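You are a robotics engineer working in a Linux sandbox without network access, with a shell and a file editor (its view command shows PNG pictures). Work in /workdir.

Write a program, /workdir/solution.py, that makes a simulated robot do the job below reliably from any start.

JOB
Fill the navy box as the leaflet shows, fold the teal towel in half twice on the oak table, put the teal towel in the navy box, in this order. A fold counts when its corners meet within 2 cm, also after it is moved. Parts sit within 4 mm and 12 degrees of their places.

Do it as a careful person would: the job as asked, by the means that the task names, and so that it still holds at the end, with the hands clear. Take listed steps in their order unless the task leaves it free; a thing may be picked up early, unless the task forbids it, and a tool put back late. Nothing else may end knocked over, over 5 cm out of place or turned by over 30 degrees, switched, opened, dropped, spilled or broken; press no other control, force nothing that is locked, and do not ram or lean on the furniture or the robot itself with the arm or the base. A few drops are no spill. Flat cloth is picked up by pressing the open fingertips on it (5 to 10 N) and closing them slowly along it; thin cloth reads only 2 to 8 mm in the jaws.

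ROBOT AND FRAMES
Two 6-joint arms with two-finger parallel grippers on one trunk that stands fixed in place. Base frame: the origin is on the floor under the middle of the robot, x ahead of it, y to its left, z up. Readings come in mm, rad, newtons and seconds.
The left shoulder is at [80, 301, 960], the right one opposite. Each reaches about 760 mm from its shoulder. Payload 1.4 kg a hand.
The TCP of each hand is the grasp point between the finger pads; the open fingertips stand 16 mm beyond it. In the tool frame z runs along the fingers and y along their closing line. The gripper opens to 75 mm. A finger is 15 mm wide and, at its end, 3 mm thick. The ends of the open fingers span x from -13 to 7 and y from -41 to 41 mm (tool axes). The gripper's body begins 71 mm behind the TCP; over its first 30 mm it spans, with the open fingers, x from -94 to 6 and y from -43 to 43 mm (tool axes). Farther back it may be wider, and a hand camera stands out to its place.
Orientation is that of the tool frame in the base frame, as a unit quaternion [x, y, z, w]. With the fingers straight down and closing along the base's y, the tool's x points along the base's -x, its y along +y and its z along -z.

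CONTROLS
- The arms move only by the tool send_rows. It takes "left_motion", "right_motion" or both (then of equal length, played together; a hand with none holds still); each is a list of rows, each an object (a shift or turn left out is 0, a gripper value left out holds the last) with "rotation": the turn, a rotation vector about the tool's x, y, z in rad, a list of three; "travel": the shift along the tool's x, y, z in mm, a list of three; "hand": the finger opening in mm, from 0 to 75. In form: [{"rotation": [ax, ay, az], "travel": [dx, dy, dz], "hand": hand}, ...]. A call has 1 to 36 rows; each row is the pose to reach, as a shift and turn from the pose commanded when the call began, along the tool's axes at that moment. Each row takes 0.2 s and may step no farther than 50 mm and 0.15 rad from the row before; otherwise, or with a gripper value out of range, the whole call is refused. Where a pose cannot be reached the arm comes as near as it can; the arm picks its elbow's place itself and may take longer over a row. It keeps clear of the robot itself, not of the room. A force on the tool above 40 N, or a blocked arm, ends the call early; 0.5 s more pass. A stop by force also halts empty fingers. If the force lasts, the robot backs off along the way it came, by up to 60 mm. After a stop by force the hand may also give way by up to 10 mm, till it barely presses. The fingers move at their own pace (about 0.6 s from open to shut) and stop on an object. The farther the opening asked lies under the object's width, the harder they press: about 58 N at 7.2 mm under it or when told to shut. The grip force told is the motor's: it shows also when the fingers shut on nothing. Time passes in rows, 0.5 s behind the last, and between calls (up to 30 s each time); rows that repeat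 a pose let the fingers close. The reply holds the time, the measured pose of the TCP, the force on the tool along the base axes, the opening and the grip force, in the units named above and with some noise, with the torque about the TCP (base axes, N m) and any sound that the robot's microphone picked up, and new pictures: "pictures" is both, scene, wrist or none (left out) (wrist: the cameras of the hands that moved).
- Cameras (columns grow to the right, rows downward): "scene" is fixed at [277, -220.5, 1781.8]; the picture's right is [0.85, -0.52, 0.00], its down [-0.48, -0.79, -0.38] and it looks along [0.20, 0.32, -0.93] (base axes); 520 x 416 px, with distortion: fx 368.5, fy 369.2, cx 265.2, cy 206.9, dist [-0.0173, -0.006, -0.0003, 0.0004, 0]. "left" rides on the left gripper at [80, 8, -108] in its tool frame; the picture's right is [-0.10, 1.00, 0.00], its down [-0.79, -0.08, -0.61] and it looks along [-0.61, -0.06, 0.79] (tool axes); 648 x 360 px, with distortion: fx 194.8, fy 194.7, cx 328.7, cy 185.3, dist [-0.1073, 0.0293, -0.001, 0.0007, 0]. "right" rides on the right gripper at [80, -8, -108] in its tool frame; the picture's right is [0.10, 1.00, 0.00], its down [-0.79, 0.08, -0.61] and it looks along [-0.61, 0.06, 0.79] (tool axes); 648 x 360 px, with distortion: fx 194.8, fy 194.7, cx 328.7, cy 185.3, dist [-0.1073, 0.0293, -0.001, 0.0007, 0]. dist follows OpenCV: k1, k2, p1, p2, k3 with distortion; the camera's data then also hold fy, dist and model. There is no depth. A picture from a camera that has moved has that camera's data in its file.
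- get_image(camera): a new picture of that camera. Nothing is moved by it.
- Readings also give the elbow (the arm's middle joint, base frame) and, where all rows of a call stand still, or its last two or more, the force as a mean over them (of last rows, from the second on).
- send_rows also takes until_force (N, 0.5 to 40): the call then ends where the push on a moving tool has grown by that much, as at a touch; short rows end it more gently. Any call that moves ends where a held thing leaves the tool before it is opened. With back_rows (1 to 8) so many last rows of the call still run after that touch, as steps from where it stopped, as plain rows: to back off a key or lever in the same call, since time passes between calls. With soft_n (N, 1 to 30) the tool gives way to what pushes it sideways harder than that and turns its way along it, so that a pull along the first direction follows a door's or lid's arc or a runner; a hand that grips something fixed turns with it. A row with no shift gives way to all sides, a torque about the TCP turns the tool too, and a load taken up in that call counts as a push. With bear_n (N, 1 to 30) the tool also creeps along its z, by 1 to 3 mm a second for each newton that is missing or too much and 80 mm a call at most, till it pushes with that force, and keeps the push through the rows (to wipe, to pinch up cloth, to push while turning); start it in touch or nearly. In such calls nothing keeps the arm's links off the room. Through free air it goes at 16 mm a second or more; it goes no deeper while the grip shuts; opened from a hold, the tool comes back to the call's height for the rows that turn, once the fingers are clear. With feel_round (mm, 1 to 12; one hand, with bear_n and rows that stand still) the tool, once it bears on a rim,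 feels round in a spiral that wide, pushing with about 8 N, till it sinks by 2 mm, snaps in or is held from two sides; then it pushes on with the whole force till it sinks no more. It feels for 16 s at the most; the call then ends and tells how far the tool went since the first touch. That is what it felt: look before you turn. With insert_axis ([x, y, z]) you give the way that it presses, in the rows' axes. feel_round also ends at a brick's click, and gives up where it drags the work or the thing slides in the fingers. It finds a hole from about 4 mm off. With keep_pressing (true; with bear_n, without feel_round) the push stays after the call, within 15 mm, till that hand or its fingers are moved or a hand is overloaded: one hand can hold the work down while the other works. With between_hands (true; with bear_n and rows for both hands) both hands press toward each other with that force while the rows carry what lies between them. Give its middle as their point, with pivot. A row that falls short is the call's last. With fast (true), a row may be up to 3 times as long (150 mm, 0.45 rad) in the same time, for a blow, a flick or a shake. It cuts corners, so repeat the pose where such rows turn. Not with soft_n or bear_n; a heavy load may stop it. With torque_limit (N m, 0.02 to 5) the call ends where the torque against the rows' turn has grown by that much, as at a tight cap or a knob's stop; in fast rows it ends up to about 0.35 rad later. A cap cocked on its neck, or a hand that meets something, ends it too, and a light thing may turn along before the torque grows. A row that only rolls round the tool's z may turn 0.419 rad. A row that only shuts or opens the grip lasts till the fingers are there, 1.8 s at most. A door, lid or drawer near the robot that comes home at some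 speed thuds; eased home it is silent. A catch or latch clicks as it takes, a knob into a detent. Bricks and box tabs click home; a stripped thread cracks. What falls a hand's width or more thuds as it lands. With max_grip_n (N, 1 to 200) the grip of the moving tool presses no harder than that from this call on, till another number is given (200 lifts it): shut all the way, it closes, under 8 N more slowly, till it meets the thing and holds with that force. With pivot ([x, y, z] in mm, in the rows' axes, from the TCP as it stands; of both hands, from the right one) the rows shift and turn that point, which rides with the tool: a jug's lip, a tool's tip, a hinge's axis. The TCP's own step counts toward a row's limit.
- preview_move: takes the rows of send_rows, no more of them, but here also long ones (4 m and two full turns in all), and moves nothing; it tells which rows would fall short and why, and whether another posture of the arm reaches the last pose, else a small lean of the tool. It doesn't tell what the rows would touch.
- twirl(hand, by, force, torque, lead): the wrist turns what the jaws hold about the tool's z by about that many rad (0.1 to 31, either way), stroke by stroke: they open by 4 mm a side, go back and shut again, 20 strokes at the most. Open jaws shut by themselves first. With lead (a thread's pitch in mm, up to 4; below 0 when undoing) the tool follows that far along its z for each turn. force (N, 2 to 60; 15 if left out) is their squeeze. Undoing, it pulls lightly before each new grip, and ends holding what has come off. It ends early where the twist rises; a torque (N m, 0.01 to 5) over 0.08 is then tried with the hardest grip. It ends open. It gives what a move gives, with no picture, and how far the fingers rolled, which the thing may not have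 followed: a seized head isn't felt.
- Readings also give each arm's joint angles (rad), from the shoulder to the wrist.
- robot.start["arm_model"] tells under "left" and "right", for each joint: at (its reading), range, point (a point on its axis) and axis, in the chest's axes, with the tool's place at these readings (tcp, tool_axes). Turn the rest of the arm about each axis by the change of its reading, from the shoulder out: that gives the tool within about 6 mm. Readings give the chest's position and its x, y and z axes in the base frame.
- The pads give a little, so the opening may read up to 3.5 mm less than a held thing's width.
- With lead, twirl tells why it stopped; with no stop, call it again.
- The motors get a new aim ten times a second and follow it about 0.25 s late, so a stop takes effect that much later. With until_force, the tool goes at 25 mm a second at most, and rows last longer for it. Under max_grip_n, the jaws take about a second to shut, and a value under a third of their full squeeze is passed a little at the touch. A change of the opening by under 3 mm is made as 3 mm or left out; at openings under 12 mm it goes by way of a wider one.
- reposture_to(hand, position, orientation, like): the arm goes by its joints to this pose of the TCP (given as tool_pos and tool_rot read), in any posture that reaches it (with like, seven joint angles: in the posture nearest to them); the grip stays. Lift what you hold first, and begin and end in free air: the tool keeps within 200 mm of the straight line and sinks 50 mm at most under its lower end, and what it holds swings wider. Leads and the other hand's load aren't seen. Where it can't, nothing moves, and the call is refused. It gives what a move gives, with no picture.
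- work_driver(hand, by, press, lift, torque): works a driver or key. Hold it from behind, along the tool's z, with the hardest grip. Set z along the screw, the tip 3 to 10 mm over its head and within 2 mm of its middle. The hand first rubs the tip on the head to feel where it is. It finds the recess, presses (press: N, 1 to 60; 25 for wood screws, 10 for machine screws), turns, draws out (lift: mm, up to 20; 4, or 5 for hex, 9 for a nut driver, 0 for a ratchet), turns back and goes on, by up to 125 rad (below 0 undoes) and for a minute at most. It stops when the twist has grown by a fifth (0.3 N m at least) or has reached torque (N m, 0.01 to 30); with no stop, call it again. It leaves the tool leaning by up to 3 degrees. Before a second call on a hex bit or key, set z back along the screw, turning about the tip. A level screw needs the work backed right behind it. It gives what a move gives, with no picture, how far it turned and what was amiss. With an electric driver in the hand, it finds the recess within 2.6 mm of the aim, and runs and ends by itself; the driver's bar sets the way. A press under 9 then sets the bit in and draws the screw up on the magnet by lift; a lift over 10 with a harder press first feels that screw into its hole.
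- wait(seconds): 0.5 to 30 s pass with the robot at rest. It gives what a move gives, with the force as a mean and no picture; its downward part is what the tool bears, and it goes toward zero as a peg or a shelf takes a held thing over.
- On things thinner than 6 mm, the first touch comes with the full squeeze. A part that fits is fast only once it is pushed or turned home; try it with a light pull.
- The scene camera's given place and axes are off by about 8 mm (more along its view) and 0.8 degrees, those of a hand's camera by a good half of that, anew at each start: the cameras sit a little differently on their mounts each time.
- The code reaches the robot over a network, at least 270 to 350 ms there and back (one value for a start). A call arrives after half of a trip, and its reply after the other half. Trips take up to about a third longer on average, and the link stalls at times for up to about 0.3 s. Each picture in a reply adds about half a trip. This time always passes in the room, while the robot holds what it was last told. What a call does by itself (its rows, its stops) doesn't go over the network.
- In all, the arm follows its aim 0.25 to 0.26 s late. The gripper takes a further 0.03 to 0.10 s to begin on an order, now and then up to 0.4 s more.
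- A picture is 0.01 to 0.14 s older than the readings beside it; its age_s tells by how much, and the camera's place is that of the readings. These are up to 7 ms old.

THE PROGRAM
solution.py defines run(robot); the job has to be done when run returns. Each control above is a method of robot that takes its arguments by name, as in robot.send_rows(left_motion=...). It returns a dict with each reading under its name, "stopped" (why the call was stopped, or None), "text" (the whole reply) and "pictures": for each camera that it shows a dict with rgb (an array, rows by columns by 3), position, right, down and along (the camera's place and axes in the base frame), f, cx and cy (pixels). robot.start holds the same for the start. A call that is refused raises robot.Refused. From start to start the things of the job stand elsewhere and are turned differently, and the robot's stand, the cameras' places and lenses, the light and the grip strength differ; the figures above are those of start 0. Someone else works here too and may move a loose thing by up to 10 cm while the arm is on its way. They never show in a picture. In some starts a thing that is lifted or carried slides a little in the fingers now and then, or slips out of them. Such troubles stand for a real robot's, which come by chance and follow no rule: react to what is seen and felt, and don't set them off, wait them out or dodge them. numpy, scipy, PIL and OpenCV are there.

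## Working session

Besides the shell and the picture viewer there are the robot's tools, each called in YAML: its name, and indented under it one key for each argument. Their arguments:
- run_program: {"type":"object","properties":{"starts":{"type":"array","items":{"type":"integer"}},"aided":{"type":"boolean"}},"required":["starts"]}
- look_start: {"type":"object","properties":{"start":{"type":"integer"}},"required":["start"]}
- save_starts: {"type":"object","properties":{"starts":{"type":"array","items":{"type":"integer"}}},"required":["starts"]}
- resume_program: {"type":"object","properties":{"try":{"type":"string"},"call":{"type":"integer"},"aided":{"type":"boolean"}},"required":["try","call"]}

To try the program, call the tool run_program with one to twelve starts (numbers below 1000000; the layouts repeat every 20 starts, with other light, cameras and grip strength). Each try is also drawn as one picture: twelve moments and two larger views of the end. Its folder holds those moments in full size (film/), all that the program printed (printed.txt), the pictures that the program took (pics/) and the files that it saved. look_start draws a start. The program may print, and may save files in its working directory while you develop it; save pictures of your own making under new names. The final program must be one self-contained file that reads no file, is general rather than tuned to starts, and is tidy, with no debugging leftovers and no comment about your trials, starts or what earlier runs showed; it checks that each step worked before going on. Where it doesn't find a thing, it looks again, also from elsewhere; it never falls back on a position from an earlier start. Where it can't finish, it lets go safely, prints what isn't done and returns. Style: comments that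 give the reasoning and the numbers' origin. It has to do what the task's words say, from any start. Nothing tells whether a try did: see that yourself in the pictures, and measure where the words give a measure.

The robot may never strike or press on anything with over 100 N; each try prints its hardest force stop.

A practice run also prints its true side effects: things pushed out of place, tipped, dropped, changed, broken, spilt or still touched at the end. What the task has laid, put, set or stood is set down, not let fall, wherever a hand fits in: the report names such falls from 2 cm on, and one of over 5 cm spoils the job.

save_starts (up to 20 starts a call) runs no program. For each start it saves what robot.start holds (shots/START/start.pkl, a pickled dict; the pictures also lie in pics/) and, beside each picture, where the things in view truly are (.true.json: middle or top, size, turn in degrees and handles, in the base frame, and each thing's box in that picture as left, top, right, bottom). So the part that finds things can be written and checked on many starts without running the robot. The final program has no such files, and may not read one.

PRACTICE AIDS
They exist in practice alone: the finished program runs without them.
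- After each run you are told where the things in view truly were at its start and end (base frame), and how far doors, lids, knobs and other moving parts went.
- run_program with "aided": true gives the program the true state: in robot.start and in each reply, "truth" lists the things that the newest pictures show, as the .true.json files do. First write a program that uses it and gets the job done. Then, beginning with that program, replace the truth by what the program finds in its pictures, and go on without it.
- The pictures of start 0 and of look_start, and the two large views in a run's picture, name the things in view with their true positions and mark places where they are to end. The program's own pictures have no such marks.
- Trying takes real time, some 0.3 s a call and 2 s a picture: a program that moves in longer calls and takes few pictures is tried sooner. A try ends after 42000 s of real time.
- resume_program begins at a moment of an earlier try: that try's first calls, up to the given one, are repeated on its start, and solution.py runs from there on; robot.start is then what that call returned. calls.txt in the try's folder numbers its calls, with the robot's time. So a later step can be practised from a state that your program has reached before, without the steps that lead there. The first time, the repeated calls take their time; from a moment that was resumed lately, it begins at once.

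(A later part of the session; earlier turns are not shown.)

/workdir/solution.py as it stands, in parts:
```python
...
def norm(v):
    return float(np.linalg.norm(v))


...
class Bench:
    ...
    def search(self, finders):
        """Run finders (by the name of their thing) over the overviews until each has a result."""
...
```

run_program:
  starts: [300,301,302,303,304,305,306,307,308,309,310,311]

```text
start 300: the program ran to its end; ended at 667 s after 360 calls; force stops 0; side effects: none; picture: runs/092_start300/film.png
truly, at the start (base frame, mm): white gift ball middle [735.0, 385.0, 761.0], turned 12.0 degrees; yellow gift ball middle [394.0, 487.0, 761.0], turned -163.0 degrees; pink gift ball middle [489.0, 522.0, 761.0], turned -95.0 degrees; orange golf tee middle [384.0, 335.0, 781.0], turned -91.0 degrees; orange golf tee middle [419.0, 336.0, 781.0], turned -91.0 degrees; orange golf tee middle [455.0, 335.0, 781.0], turned -91.0 degrees; orange golf tee middle [491.0, 335.0, 781.0], turned -91.0 degrees; silver pitch repairer middle [539.0, 333.0, 782.0], turned -91.0 degrees; red ball marker middle [589.0, 333.0, 766.0], turned -91.0 degrees; teal towel middle [502.0, 53.0, 743.0], its own corners [[360.0, 252.0, 743.0], [357.0, -129.0, 743.0], [635.0, -141.0, 743.0], [638.0, 240.0, 745.0]], 100% lying open; oak table top [690.0, 50.0, 740.0], turned -90.0 degrees; navy box top [611.0, -285.0, 746.0], turned -90.0 degrees; navy box middle [550.0, -285.0, 757.0], turned -90.0 degrees; wooden stock block middle [491.0, 372.0, 751.0], turned -91.0 degrees
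truly, at the end (base frame, mm): white gift ball middle [477.0, -210.0, 777.0], turned -124.0 degrees; yellow gift ball middle [477.0, -285.0, 777.0], turned 29.0 degrees; pink gift ball middle [477.0, -360.0, 777.0], turned 89.0 degrees; orange golf tee middle [418.0, -275.0, 781.0], turned -128.0 degrees; orange golf tee middle [418.0, -244.0, 781.0], turned -118.0 degrees; orange golf tee middle [418.0, -213.0, 781.0], turned -111.0 degrees; orange golf tee middle [418.0, -182.0, 781.0], turned -104.0 degrees; silver pitch repairer middle [419.0, -317.0, 782.0], turned -90.0 degrees; red ball marker middle [418.0, -372.0, 766.0], turned -90.0 degrees; teal towel middle [604.0, -292.0, 759.0], its own corners [[522.0, -211.0, 755.0], [522.0, -215.0, 769.0], [520.0, -222.0, 771.0], [525.0, -219.0, 749.0]], 27% lying open; oak table top [690.0, 50.0, 740.0], turned -90.0 degrees; navy box top [611.0, -285.0, 746.0], turned -90.0 degrees; wooden stock block middle [488.0, 375.0, 751.0], turned -91.0 degrees; navy box middle [550.0, -285.0, 757.0], turned -90.0 degrees
Done.

start 301: the program ran to its end; ended at 725 s after 368 calls; force stops 0; side effects: none; picture: runs/092_start301/film.png
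truly, at the start (base frame, mm): white gift ball middle [305.0, 432.0, 761.0], turned 110.0 degrees; yellow gift ball middle [629.0, 479.0, 761.0], turned 8.0 degrees; pink gift ball middle [480.0, 465.0, 773.0], turned -180.0 degrees; orange golf tee middle [369.0, 395.0, 781.0], turned -90.0 degrees; orange golf tee middle [404.0, 396.0, 781.0], turned -90.0 degrees; orange golf tee middle [440.0, 396.0, 781.0], turned -90.0 degrees; orange golf tee middle [476.0, 396.0, 781.0], turned -90.0 degrees; silver pitch repairer middle [524.0, 395.0, 782.0], turned -90.0 degrees; red ball marker middle [574.0, 395.0, 766.0], turned -90.0 degrees; teal towel middle [525.0, 139.0, 743.0], its own corners [[379.0, 335.0, 743.0], [383.0, -45.0, 743.0], [662.0, -53.0, 743.0], [658.0, 328.0, 745.0]], 100% lying open; oak table top [640.0, 100.0, 740.0], turned -90.0 degrees; navy box top [561.0, -235.0, 746.0], turned -90.0 degrees; navy box middle [500.0, -235.0, 757.0], turned -90.0 degrees; wooden stock block middle [475.0, 432.0, 751.0], turned -90.0 degrees
truly, at the end (base frame, mm): white gift ball middle [427.0, -160.0, 777.0], turned -103.0 degrees; yellow gift ball middle [427.0, -235.0, 777.0], turned 153.0 degrees; pink gift ball middle [427.0, -310.0, 777.0], turned 115.0 degrees; orange golf tee middle [368.0, -225.0, 781.0], turned -125.0 degrees; orange golf tee middle [368.0, -195.0, 781.0], turned -116.0 degrees; orange golf tee middle [369.0, -162.0, 781.0], turned -104.0 degrees; silver pitch repairer middle [367.0, -267.0, 782.0], turned -90.0 degrees; red ball marker middle [368.0, -321.0, 766.0], turned -90.0 degrees; teal towel middle [555.0, -245.0, 759.0], its own corners [[467.0, -171.0, 755.0], [469.0, -178.0, 765.0], [473.0, -174.0, 772.0],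 [473.0, -178.0, 749.0]], 26% lying open; oak table top [640.0, 100.0, 740.0], turned -90.0 degrees; navy box top [561.0, -235.0, 746.0], turned -90.0 degrees; wooden stock block middle [470.0, 433.0, 751.0], turned -90.0 degrees; navy box middle [500.0, -235.0, 757.0], turned -90.0 degrees
Done.

start 302: the program ran to its end; ended at 703 s after 369 calls; force stops 0; side effects: none; picture: runs/092_start302/film.png
truly, at the start (base frame, mm): white gift ball middle [267.0, 434.0, 761.0], turned -61.0 degrees; yellow gift ball middle [591.0, 507.0, 761.0], turned -176.0 degrees; pink gift ball middle [339.0, 548.0, 761.0], turned 150.0 degrees; orange golf tee middle [350.0, 321.0, 781.0], turned -92.0 degrees; orange golf tee middle [386.0, 322.0, 781.0], turned -92.0 degrees; orange golf tee middle [422.0, 320.0, 781.0], turned -92.0 degrees; orange golf tee middle [458.0, 319.0, 781.0], turned -92.0 degrees; silver pitch repairer middle [506.0, 317.0, 782.0], turned -92.0 degrees; red ball marker middle [556.0, 315.0, 766.0], turned -92.0 degrees; teal towel middle [381.0, 89.0, 743.0], its own corners [[245.0, 292.0, 743.0], [230.0, -88.0, 743.0], [508.0, -109.0, 743.0], [523.0, 271.0, 745.0]], 100% lying open; oak table top [540.0, 50.0, 740.0], turned -90.0 degrees; navy box top [461.0, -285.0, 746.0], turned -90.0 degrees; wooden stock block middle [458.0, 356.0, 751.0], turned -92.0 degrees; navy box middle [400.0, -285.0, 757.0], turned -90.0 degrees
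truly, at the end (base frame, mm): white gift ball middle [327.0, -210.0, 777.0], turned 110.0 degrees; yellow gift ball middle [327.0, -285.0, 777.0], turned 22.0 degrees; pink gift ball middle [327.0, -360.0, 777.0], turned -30.0 degrees; orange golf tee middle [269.0, -274.0, 781.0], turned -82.0 degrees; orange golf tee middle [269.0, -244.0, 781.0], turned -127.0 degrees; orange golf tee middle [269.0, -214.0, 781.0], turned -118.0 degrees; orange golf tee middle [268.0, -183.0, 781.0], turned -111.0 degrees; silver pitch repairer middle [268.0, -318.0, 782.0], turned -90.0 degrees; red ball marker middle [268.0, -371.0, 766.0], turned -90.0 degrees; teal towel middle [461.0, -295.0, 759.0], its own corners [[394.0, -204.0, 755.0], [393.0, -208.0, 767.0], [389.0, -211.0, 772.0], [391.0, -213.0, 749.0]], 28% lying open; oak table top [540.0, 50.0, 740.0], turned -90.0 degrees; navy box top [461.0, -285.0, 746.0], turned -90.0 degrees; navy box middle [400.0, -285.0, 757.0], turned -90.0 degrees; wooden stock block middle [456.0, 356.0, 751.0], turned -92.0 degrees
Done.

start 303: the program ran to its end; ended at 718 s after 366 calls; force stops 0; side effects: none; picture: runs/092_start303/film.png
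truly, at the start (base frame, mm): white gift ball middle [634.0, 341.0, 761.0], turned -126.0 degrees; yellow gift ball middle [635.0, 433.0, 761.0], turned 81.0 degrees; pink gift ball middle [538.0, 486.0, 761.0], turned 173.0 degrees; orange golf tee middle [349.0, 337.0, 781.0], turned -92.0 degrees; orange golf tee middle [384.0, 337.0, 781.0], turned -92.0 degrees; orange golf tee middle [420.0, 335.0, 781.0], turned -92.0 degrees; orange golf tee middle [456.0, 334.0, 781.0], turned -92.0 degrees; silver pitch repairer middle [504.0, 331.0, 782.0], turned -92.0 degrees; red ball marker middle [554.0, 329.0, 766.0], turned -92.0 degrees; teal towel middle [476.0, 81.0, 743.0], its own corners [[322.0, 271.0, 743.0], [342.0, -109.0, 743.0], [620.0, -105.0, 743.0], [601.0, 275.0, 745.0]], 100% lying open; oak table top [640.0, 50.0, 740.0], turned -90.0 degrees; navy box top [561.0, -285.0, 746.0], turned -90.0 degrees; navy box middle [500.0, -285.0, 757.0], turned -90.0 degrees; wooden stock block middle [457.0, 370.0, 751.0], turned -92.0 degrees
truly, at the end (base frame, mm): white gift ball middle [427.0, -210.0, 777.0], turned 104.0 degrees; yellow gift ball middle [427.0, -285.0, 777.0], turned -68.0 degrees; pink gift ball middle [427.0, -360.0, 777.0], turned 2.0 degrees; orange golf tee middle [367.0, -275.0, 781.0], turned -130.0 degrees; orange golf tee middle [369.0, -243.0, 781.0], turned -120.0 degrees; orange golf tee middle [367.0, -214.0, 781.0], turned -111.0 degrees; orange golf tee middle [368.0, -183.0, 781.0], turned -103.0 degrees; silver pitch repairer middle [367.0, -318.0, 782.0], turned -90.0 degrees; red ball marker middle [367.0, -372.0, 766.0], turned -90.0 degrees; teal towel middle [573.0, -303.0, 759.0], its own corners [[518.0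, -206.0, 754.0], [509.0, -212.0, 765.0], [512.0, -210.0, 771.0], [512.0, -214.0, 749.0]], 27% lying open; oak table top [640.0, 50.0, 740.0], turned -90.0 degrees; navy box top [561.0, -285.0, 746.0], turned -90.0 degrees; wooden stock block middle [453.0, 372.0, 751.0], turned -92.0 degrees; navy box middle [500.0, -285.0, 757.0], turned -90.0 degrees
Done.

start 304: the program ran to its end; ended at 741 s after 387 calls; force stops 0; side effects: none; picture: runs/092_start304/film.png
truly, at the start (base frame, mm): white gift ball middle [363.0, 558.0, 761.0], turned 81.0 degrees; yellow gift ball middle [232.0, 397.0, 761.0], turned -93.0 degrees; pink gift ball middle [465.0, 548.0, 761.0], turned 68.0 degrees; orange golf tee middle [297.0, 391.0, 781.0], turned -98.0 degrees; orange golf tee middle [332.0, 387.0, 781.0], turned -98.0 degrees; orange golf tee middle [368.0, 383.0, 781.0], turned -98.0 degrees; orange golf tee middle [403.0, 378.0, 781.0], turned -98.0 degrees; silver pitch repairer middle [451.0, 370.0, 782.0], turned -98.0 degrees; red ball marker middle [500.0, 364.0, 766.0], turned -98.0 degrees; teal towel middle [363.0, 115.0, 743.0], its own corners [[207.0, 303.0, 743.0], [231.0, -76.0, 743.0], [510.0, -69.0, 743.0], [485.0, 311.0, 745.0]], 100% lying open; oak table top [540.0, 100.0, 740.0], turned -90.0 degrees; navy box top [461.0, -235.0, 746.0], turned -90.0 degrees; wooden stock block middle [407.0, 414.0, 751.0], turned -98.0 degrees; navy box middle [400.0, -235.0, 757.0], turned -90.0 degrees; leaflet middle [702.0, 101.0, 873.0], turned -86.0 degrees
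truly, at the end (base frame, mm): white gift ball middle [327.0, -160.0, 777.0], turned -132.0 degrees; yellow gift ball middle [327.0, -235.0, 777.0], turned 101.0 degrees; pink gift ball middle [327.0, -310.0, 777.0], turned -139.0 degrees; orange golf tee middle [267.0, -225.0, 781.0], turned -87.0 degrees; orange golf tee middle [267.0, -193.0, 781.0], turned -128.0 degrees; orange golf tee middle [267.0, -163.0, 781.0], turned -114.0 degrees; orange golf tee middle [268.0, -132.0, 781.0], turned -104.0 degrees; silver pitch repairer middle [269.0, -267.0, 782.0], turned -90.0 degrees; red ball marker middle [268.0, -321.0, 766.0], turned -90.0 degrees; teal towel middle [466.0, -241.0, 759.0], its own corners [[394.0, -153.0, 754.0], [390.0, -156.0, 767.0], [386.0, -162.0, 770.0], [393.0, -164.0, 749.0]], 28% lying open; oak table top [540.0, 100.0, 740.0], turned -90.0 degrees; navy box top [461.0, -235.0, 746.0], turned -90.0 degrees; wooden stock block middle [404.0, 418.0, 751.0], turned -97.0 degrees; navy box middle [400.0, -235.0, 757.0], turned -90.0 degrees
Done.

start 305: the program ran to its end; ended at 700 s after 367 calls; force stops 0; side effects: none; picture: runs/092_start305/film.png
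truly, at the start (base frame, mm): white gift ball middle [637.0, 289.0, 761.0], turned -104.0 degrees; yellow gift ball middle [678.0, 412.0, 761.0], turned -31.0 degrees; pink gift ball middle [405.0, 460.0, 761.0], turned -106.0 degrees; orange golf tee middle [369.0, 295.0, 781.0], turned -90.0 degrees; orange golf tee middle [404.0, 296.0, 781.0], turned -90.0 degrees; orange golf tee middle [440.0, 296.0, 781.0], turned -90.0 degrees; orange golf tee middle [476.0, 296.0, 781.0], turned -90.0 degrees; silver pitch repairer middle [524.0, 295.0, 782.0], turned -90.0 degrees; red ball marker middle [574.0, 295.0, 766.0], turned -90.0 degrees; teal towel middle [528.0, 9.0, 743.0], its own corners [[384.0, 207.0, 743.0], [385.0, -174.0, 743.0], [663.0, -184.0, 743.0], [662.0, 197.0, 745.0]], 100% lying open; oak table top [640.0, 0.0, 740.0], turned -90.0 degrees; navy box top [561.0, -335.0, 746.0], turned -90.0 degrees; navy box middle [500.0, -335.0, 757.0], turned -90.0 degrees; wooden stock block middle [475.0, 332.0, 751.0], turned -90.0 degrees
truly, at the end (base frame, mm): white gift ball middle [427.0, -260.0, 777.0], turned 122.0 degrees; yellow gift ball middle [427.0, -335.0, 777.0], turned -176.0 degrees; pink gift ball middle [427.0, -410.0, 777.0], turned 72.0 degrees; orange golf tee middle [369.0, -324.0, 781.0], turned -134.0 degrees; orange golf tee middle [369.0, -293.0, 781.0], turned -129.0 degrees; orange golf tee middle [368.0, -262.0, 781.0], turned -118.0 degrees; orange golf tee middle [368.0, -232.0, 781.0], turned -110.0 degrees; silver pitch repairer middle [367.0, -367.0, 782.0], turned -90.0 degrees; red ball marker middle [367.0, -423.0, 766.0], turned -90.0 degrees; teal towel middle [561.0, -337.0, 759.0], its own corners [[489.0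, -249.0, 755.0], [489.0, -249.0, 767.0], [486.0, -259.0, 771.0], [491.0, -258.0, 749.0]], 27% lying open; oak table top [640.0, 0.0, 740.0], turned -90.0 degrees; navy box top [561.0, -335.0, 746.0], turned -90.0 degrees; navy box middle [500.0, -335.0, 757.0], turned -90.0 degrees; wooden stock block middle [472.0, 333.0, 751.0], turned -90.0 degrees
Done.

start 306: the program ran to its end; ended at 728 s after 372 calls; force stops 0; side effects: none; picture: runs/092_start306/film.png
truly, at the start (base frame, mm): white gift ball middle [732.0, 383.0, 761.0], turned -121.0 degrees; yellow gift ball middle [488.0, 523.0, 761.0], turned -53.0 degrees; pink gift ball middle [414.0, 453.0, 761.0], turned 97.0 degrees; orange golf tee middle [369.0, 295.0, 781.0], turned -90.0 degrees; orange golf tee middle [404.0, 296.0, 781.0], turned -90.0 degrees; orange golf tee middle [440.0, 296.0, 781.0], turned -90.0 degrees; orange golf tee middle [476.0, 296.0, 781.0], turned -90.0 degrees; silver pitch repairer middle [524.0, 295.0, 782.0], turned -90.0 degrees; red ball marker middle [574.0, 295.0, 766.0], turned -90.0 degrees; teal towel middle [514.0, 6.0, 743.0], its own corners [[382.0, 212.0, 743.0], [360.0, -168.0, 743.0], [637.0, -194.0, 743.0], [659.0, 185.0, 745.0]], 100% lying open; oak table top [640.0, 0.0, 740.0], turned -90.0 degrees; navy box top [561.0, -335.0, 746.0], turned -90.0 degrees; wooden stock block middle [475.0, 332.0, 751.0], turned -90.0 degrees; navy box middle [500.0, -335.0, 757.0], turned -90.0 degrees
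truly, at the end (base frame, mm): white gift ball middle [427.0, -260.0, 777.0], turned 111.0 degrees; yellow gift ball middle [427.0, -335.0, 777.0], turned 138.0 degrees; pink gift ball middle [427.0, -410.0, 777.0], turned -81.0 degrees; orange golf tee middle [369.0, -324.0, 781.0], turned -138.0 degrees; orange golf tee middle [369.0, -293.0, 781.0], turned -128.0 degrees; orange golf tee middle [369.0, -262.0, 781.0], turned -126.0 degrees; orange golf tee middle [367.0, -231.0, 781.0], turned -115.0 degrees; silver pitch repairer middle [367.0, -366.0, 782.0], turned -90.0 degrees; red ball marker middle [367.0, -421.0, 766.0], turned -90.0 degrees; teal towel middle [564.0, -340.0, 758.0], its own corners [[491.0, -249.0, 754.0], [499.0, -249.0, 766.0], [495.0, -259.0, 772.0], [496.0, -260.0, 749.0]], 27% lying open; oak table top [640.0, 0.0, 740.0], turned -90.0 degrees; navy box top [561.0, -335.0, 746.0], turned -90.0 degrees; navy box middle [500.0, -335.0, 757.0], turned -90.0 degrees; wooden stock block middle [473.0, 336.0, 751.0], turned -89.0 degrees
Done.

start 307: the program ran to its end; ended at 629 s after 302 calls; force stops 0; side effects: none; picture: runs/092_start307/film.png
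truly, at the start (base frame, mm): white gift ball middle [679.0, 74.0, 761.0], turned -90.0 degrees; yellow gift ball middle [656.0, -32.0, 761.0], turned 56.0 degrees; pink gift ball middle [439.0, 84.0, 761.0], turned -15.0 degrees; orange golf tee middle [280.0, -72.0, 781.0], turned -88.0 degrees; orange golf tee middle [315.0, -70.0, 781.0], turned -88.0 degrees; orange golf tee middle [351.0, -68.0, 781.0], turned -88.0 degrees; orange golf tee middle [387.0, -67.0, 781.0], turned -88.0 degrees; silver pitch repairer middle [435.0, -65.0, 782.0], turned -88.0 degrees; red ball marker middle [485.0, -63.0, 766.0], turned -88.0 degrees; teal towel middle [435.0, -338.0, 743.0], its own corners [[302.0, -132.0, 743.0], [282.0, -512.0, 743.0], [559.0, -538.0, 743.0], [580.0, -158.0, 745.0]], 100% lying open; oak table top [590.0, -350.0, 740.0], turned -90.0 degrees; navy box top [511.0, -685.0, 746.0], turned -90.0 degrees; wooden stock block middle [384.0, -30.0, 751.0], turned -88.0 degrees
truly, at the end (base frame, mm): white gift ball middle [377.0, -610.0, 777.0], turned 57.0 degrees; yellow gift ball middle [377.0, -685.0, 777.0], turned 63.0 degrees; pink gift ball middle [377.0, -760.0, 777.0], turned -87.0 degrees; orange golf tee middle [317.0, -675.0, 781.0], turned 140.0 degrees; orange golf tee middle [317.0, -643.0, 781.0], turned 176.0 degrees; orange golf tee middle [319.0, -614.0, 781.0], turned -177.0 degrees; orange golf tee middle [318.0, -582.0, 781.0], turned -175.0 degrees; silver pitch repairer middle [317.0, -716.0, 782.0], turned 90.0 degrees; red ball marker middle [318.0, -772.0, 766.0], turned -90.0 degrees; teal towel middle [515.0, -696.0, 759.0], its own corners [[446.0, -605.0, 754.0], [442.0, -610.0, 766.0], [447.0, -609.0, 773.0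], [444.0, -616.0, 749.0]], 26% lying open; oak table top [590.0, -350.0, 740.0], turned -90.0 degrees; navy box top [511.0, -685.0, 746.0], turned -90.0 degrees; navy box middle [450.0, -685.0, 757.0], turned -90.0 degrees
Done.

start 308: the program ran to its end; ended at 760 s after 396 calls; force stops 0; side effects: none; picture: runs/092_start308/film.png
truly, at the start (base frame, mm): white gift ball middle [649.0, 503.0, 761.0], turned -113.0 degrees; yellow gift ball middle [612.0, 366.0, 761.0], turned -71.0 degrees; pink gift ball middle [415.0, 590.0, 761.0], turned 15.0 degrees; orange golf tee middle [315.0, 341.0, 781.0], turned -90.0 degrees; orange golf tee middle [350.0, 342.0, 781.0], turned -90.0 degrees; orange golf tee middle [386.0, 342.0, 781.0], turned -90.0 degrees; orange golf tee middle [422.0, 342.0, 781.0], turned -90.0 degrees; silver pitch repairer middle [470.0, 341.0, 782.0], turned -90.0 degrees; red ball marker middle [520.0, 341.0, 766.0], turned -90.0 degrees; teal towel middle [506.0, 89.0, 743.0], its own corners [[352.0, 279.0, 743.0], [372.0, -101.0, 743.0], [651.0, -96.0, 743.0], [630.0, 284.0, 745.0]], 100% lying open; oak table top [590.0, 50.0, 740.0], turned -90.0 degrees; navy box top [511.0, -285.0, 746.0], turned -90.0 degrees; wooden stock block middle [421.0, 379.0, 751.0], turned -90.0 degrees; navy box middle [450.0, -285.0, 757.0], turned -90.0 degrees
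truly, at the end (base frame, mm): white gift ball middle [377.0, -210.0, 777.0], turned 105.0 degrees; yellow gift ball middle [377.0, -285.0, 777.0], turned 142.0 degrees; pink gift ball middle [377.0, -360.0, 777.0], turned -179.0 degrees; orange golf tee middle [317.0, -276.0, 781.0], turned -129.0 degrees; orange golf tee middle [318.0, -243.0, 781.0], turned -121.0 degrees; orange golf tee middle [317.0, -213.0, 781.0], turned -110.0 degrees; orange golf tee middle [317.0, -182.0, 781.0], turned -102.0 degrees; silver pitch repairer middle [317.0, -318.0, 782.0], turned -90.0 degrees; red ball marker middle [318.0, -373.0, 766.0], turned -90.0 degrees; teal towel middle [511.0, -291.0, 759.0], its own corners [[446.0, -198.0, 754.0], [439.0, -202.0, 765.0], [436.0, -210.0, 769.0], [448.0, -209.0, 749.0]], 27% lying open; oak table top [590.0, 50.0, 740.0], turned -90.0 degrees; navy box top [511.0, -285.0, 746.0], turned -90.0 degrees; wooden stock block middle [425.0, 384.0, 751.0], turned -90.0 degrees; navy box middle [450.0, -285.0, 757.0], turned -90.0 degrees
Done.

start 309: the program ran to its end; ended at 699 s after 369 calls; force stops 0; side effects: none; picture: runs/092_start309/film.png
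truly, at the start (base frame, mm): white gift ball middle [271.0, 455.0, 761.0], turned -138.0 degrees; yellow gift ball middle [720.0, 427.0, 761.0], turned 55.0 degrees; pink gift ball middle [629.0, 578.0, 761.0], turned 149.0 degrees; orange golf tee middle [325.0, 369.0, 781.0], turned -88.0 degrees; orange golf tee middle [360.0, 371.0, 781.0], turned -88.0 degrees; orange golf tee middle [396.0, 373.0, 781.0], turned -88.0 degrees; orange golf tee middle [432.0, 374.0, 781.0], turned -88.0 degrees; silver pitch repairer middle [480.0, 375.0, 782.0], turned -88.0 degrees; red ball marker middle [530.0, 377.0, 766.0], turned -88.0 degrees; teal towel middle [406.0, 129.0, 743.0], its own corners [[248.0, 315.0, 743.0], [277.0, -64.0, 743.0], [555.0, -53.0, 743.0], [526.0, 326.0, 745.0]], 100% lying open; oak table top [590.0, 100.0, 740.0], turned -90.0 degrees; navy box top [511.0, -235.0, 746.0], turned -90.0 degrees; wooden stock block middle [429.0, 411.0, 751.0], turned -88.0 degrees; navy box middle [450.0, -235.0, 757.0], turned -90.0 degrees
truly, at the end (base frame, mm): white gift ball middle [377.0, -160.0, 777.0], turned 58.0 degrees; yellow gift ball middle [377.0, -235.0, 777.0], turned -81.0 degrees; pink gift ball middle [377.0, -310.0, 777.0], turned -35.0 degrees; orange golf tee middle [319.0, -226.0, 781.0], turned -158.0 degrees; orange golf tee middle [318.0, -194.0, 781.0], turned -117.0 degrees; orange golf tee middle [318.0, -164.0, 781.0], turned -109.0 degrees; orange golf tee middle [318.0, -132.0, 781.0], turned -100.0 degrees; silver pitch repairer middle [317.0, -267.0, 782.0], turned -90.0 degrees; red ball marker middle [317.0, -323.0, 766.0], turned -90.0 degrees; teal towel middle [518.0, -248.0, 759.0], its own corners [[455.0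, -153.0, 754.0], [451.0, -155.0, 766.0], [447.0, -162.0, 770.0], [453.0, -166.0, 749.0]], 28% lying open; oak table top [590.0, 100.0, 740.0], turned -90.0 degrees; navy box top [511.0, -235.0, 746.0], turned -90.0 degrees; wooden stock block middle [429.0, 412.0, 751.0], turned -87.0 degrees; navy box middle [450.0, -235.0, 757.0], turned -90.0 degrees
Done.

start 310: the program ran to its end; ended at 737 s after 395 calls; force stops 0; side effects: none; picture: runs/092_start310/film.png
truly, at the start (base frame, mm): white gift ball middle [520.0, 450.0, 761.0], turned -154.0 degrees; yellow gift ball middle [711.0, 340.0, 761.0], turned -168.0 degrees; pink gift ball middle [628.0, 258.0, 761.0], turned -13.0 degrees; orange golf tee middle [351.0, 290.0, 781.0], turned -92.0 degrees; orange golf tee middle [386.0, 290.0, 781.0], turned -92.0 degrees; orange golf tee middle [422.0, 289.0, 781.0], turned -92.0 degrees; orange golf tee middle [458.0, 287.0, 781.0], turned -92.0 degrees; silver pitch repairer middle [506.0, 285.0, 782.0], turned -92.0 degrees; red ball marker middle [556.0, 284.0, 766.0], turned -92.0 degrees; teal towel middle [558.0, 37.0, 743.0], its own corners [[421.0, 240.0, 743.0], [409.0, -141.0, 743.0], [686.0, -160.0, 743.0], [698.0, 220.0, 745.0]], 100% lying open; oak table top [640.0, 0.0, 740.0], turned -90.0 degrees; navy box top [561.0, -335.0, 746.0], turned -90.0 degrees; wooden stock block middle [458.0, 324.0, 751.0], turned -92.0 degrees; navy box middle [500.0, -335.0, 757.0], turned -90.0 degrees
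truly, at the end (base frame, mm): white gift ball middle [427.0, -260.0, 777.0], turned 53.0 degrees; yellow gift ball middle [427.0, -335.0, 777.0], turned -172.0 degrees; pink gift ball middle [427.0, -410.0, 777.0], turned -36.0 degrees; orange golf tee middle [368.0, -326.0, 781.0], turned -156.0 degrees; orange golf tee middle [368.0, -295.0, 781.0], turned -159.0 degrees; orange golf tee middle [367.0, -262.0, 781.0], turned -135.0 degrees; orange golf tee middle [369.0, -231.0, 781.0], turned -130.0 degrees; silver pitch repairer middle [368.0, -368.0, 782.0], turned -90.0 degrees; red ball marker middle [368.0, -422.0, 766.0], turned -90.0 degrees; teal towel middle [564.0, -345.0, 759.0], its own corners [[490.0, -257.0, 755.0], [498.0, -257.0, 769.0], [491.0, -265.0, 770.0], [494.0, -261.0, 749.0]], 27% lying open; oak table top [640.0, 0.0, 740.0], turned -90.0 degrees; navy box top [561.0, -335.0, 746.0], turned -90.0 degrees; navy box middle [500.0, -335.0, 757.0], turned -90.0 degrees; wooden stock block middle [456.0, 326.0, 751.0], turned -92.0 degrees
Done.

start 311: the program ran to its end; ended at 702 s after 367 calls; force stops 0; side effects: none; picture: runs/092_start311/film.png
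truly, at the start (base frame, mm): white gift ball middle [678.0, 444.0, 761.0], turned 19.0 degrees; yellow gift ball middle [605.0, 315.0, 761.0], turned 119.0 degrees; pink gift ball middle [340.0, 525.0, 761.0], turned 150.0 degrees; orange golf tee middle [319.0, 345.0, 781.0], turned -90.0 degrees; orange golf tee middle [354.0, 346.0, 781.0], turned -90.0 degrees; orange golf tee middle [390.0, 346.0, 781.0], turned -90.0 degrees; orange golf tee middle [426.0, 346.0, 781.0], turned -90.0 degrees; silver pitch repairer middle [474.0, 345.0, 782.0], turned -90.0 degrees; red ball marker middle [524.0, 345.0, 766.0], turned -90.0 degrees; teal towel middle [451.0, 53.0, 743.0], its own corners [[308.0, 251.0, 743.0], [307.0, -129.0, 743.0], [585.0, -140.0, 743.0], [586.0, 240.0, 745.0]], 100% lying open; oak table top [590.0, 50.0, 740.0], turned -90.0 degrees; navy box top [511.0, -285.0, 746.0], turned -90.0 degrees; navy box middle [450.0, -285.0, 757.0], turned -90.0 degrees; wooden stock block middle [425.0, 382.0, 751.0], turned -90.0 degrees
truly, at the end (base frame, mm): white gift ball middle [377.0, -210.0, 777.0], turned -119.0 degrees; yellow gift ball middle [377.0, -285.0, 777.0], turned -27.0 degrees; pink gift ball middle [377.0, -360.0, 777.0], turned -39.0 degrees; orange golf tee middle [318.0, -276.0, 781.0], turned -126.0 degrees; orange golf tee middle [318.0, -244.0, 781.0], turned -120.0 degrees; orange golf tee middle [318.0, -213.0, 781.0], turned -106.0 degrees; orange golf tee middle [319.0, -181.0, 781.0], turned -97.0 degrees; silver pitch repairer middle [317.0, -317.0, 782.0], turned -90.0 degrees; red ball marker middle [318.0, -371.0, 766.0], turned -90.0 degrees; teal towel middle [514.0, -296.0, 759.0], its own corners [[451.0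, -202.0, 757.0], [448.0, -207.0, 765.0], [449.0, -208.0, 771.0], [450.0, -209.0, 749.0]], 26% lying open; oak table top [590.0, 50.0, 740.0], turned -90.0 degrees; navy box top [511.0, -285.0, 746.0], turned -90.0 degrees; wooden stock block middle [424.0, 382.0, 751.0], turned -90.0 degrees; navy box middle [450.0, -285.0, 757.0], turned -90.0 degrees
Done.
```

```bash
cd /workdir && cp solution.py final_092.py && rm -rf src_092 && cp -r src src_092 && ls runs/092_start300 && cat > dev/judge.py <<'E'
"""python3 dev/judge.py RUN.. : measures from the true end places"""
import sys,glob,re,itertools,numpy as np
for run in sys.argv[1:]:
  for d in sorted(glob.glob(f'/workdir/runs/{run}_start*')):
    t=''
    for f in glob.glob(d+'/*.txt'):
        s=open(f).read()
        if 'truly, at the end' in s: t=s
    if not t: print(d,'no truth text'); continue
    end=t.split('truly, at the end')[1]
    def mids(n,s=end): return [np.array(eval(m)) for m in re.findall(n+r' middle (\[[^\]]*\])',s)]
    box=mids('navy box')[0]
    offs=[np.linalg.norm((mids(c+' gift ball')[0]-box)[:2]-[-73.4,y]) for c,y in(('white',75),('yellow',0),('pink',-75))]
    tees=sorted(mids('orange golf tee'),key=lambda p:p[1])
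    offs+=[np.linalg.norm((p-box)[:2]-[-132.3,y]) for p,y in zip(tees,(9.9,40.9,71.9,102.9))]
    offs+=[np.linalg.norm((mids(n)[0]-box)[:2]-[-132.3,y]) for n,y in(('pitch repairer',-32),('ball marker',-87))]
    c=np.array(eval(re.search(r'its own corners (\[\[.*?\]\])',end).group(1)))
    sp=max(np.linalg.norm((a-b)[:2]) for a,b in itertools.combinations(c,2))
    sp3=max(np.linalg.norm((a-b)) for a,b in itertools.combinations(c,2))
    print(d.split('/')[-1],'tees',len(tees),'worst part %.1f'%max(offs),'corners xy %.1f 3d %.1f'%(sp,sp3))
E
python3 dev/judge.py 092
```

```text
calls.txt
film
film.png
pics
printed.txt
solution.py
/workdir/runs/092_start300 no truth text
/workdir/runs/092_start301 no truth text
/workdir/runs/092_start302 no truth text
/workdir/runs/092_start303 no truth text
/workdir/runs/092_start304 no truth text
/workdir/runs/092_start305 no truth text
/workdir/runs/092_start306 no truth text
/workdir/runs/092_start307 no truth text
/workdir/runs/092_start308 no truth text
/workdir/runs/092_start309 no truth text
/workdir/runs/092_start310 no truth text
/workdir/runs/092_start311 no truth text
```

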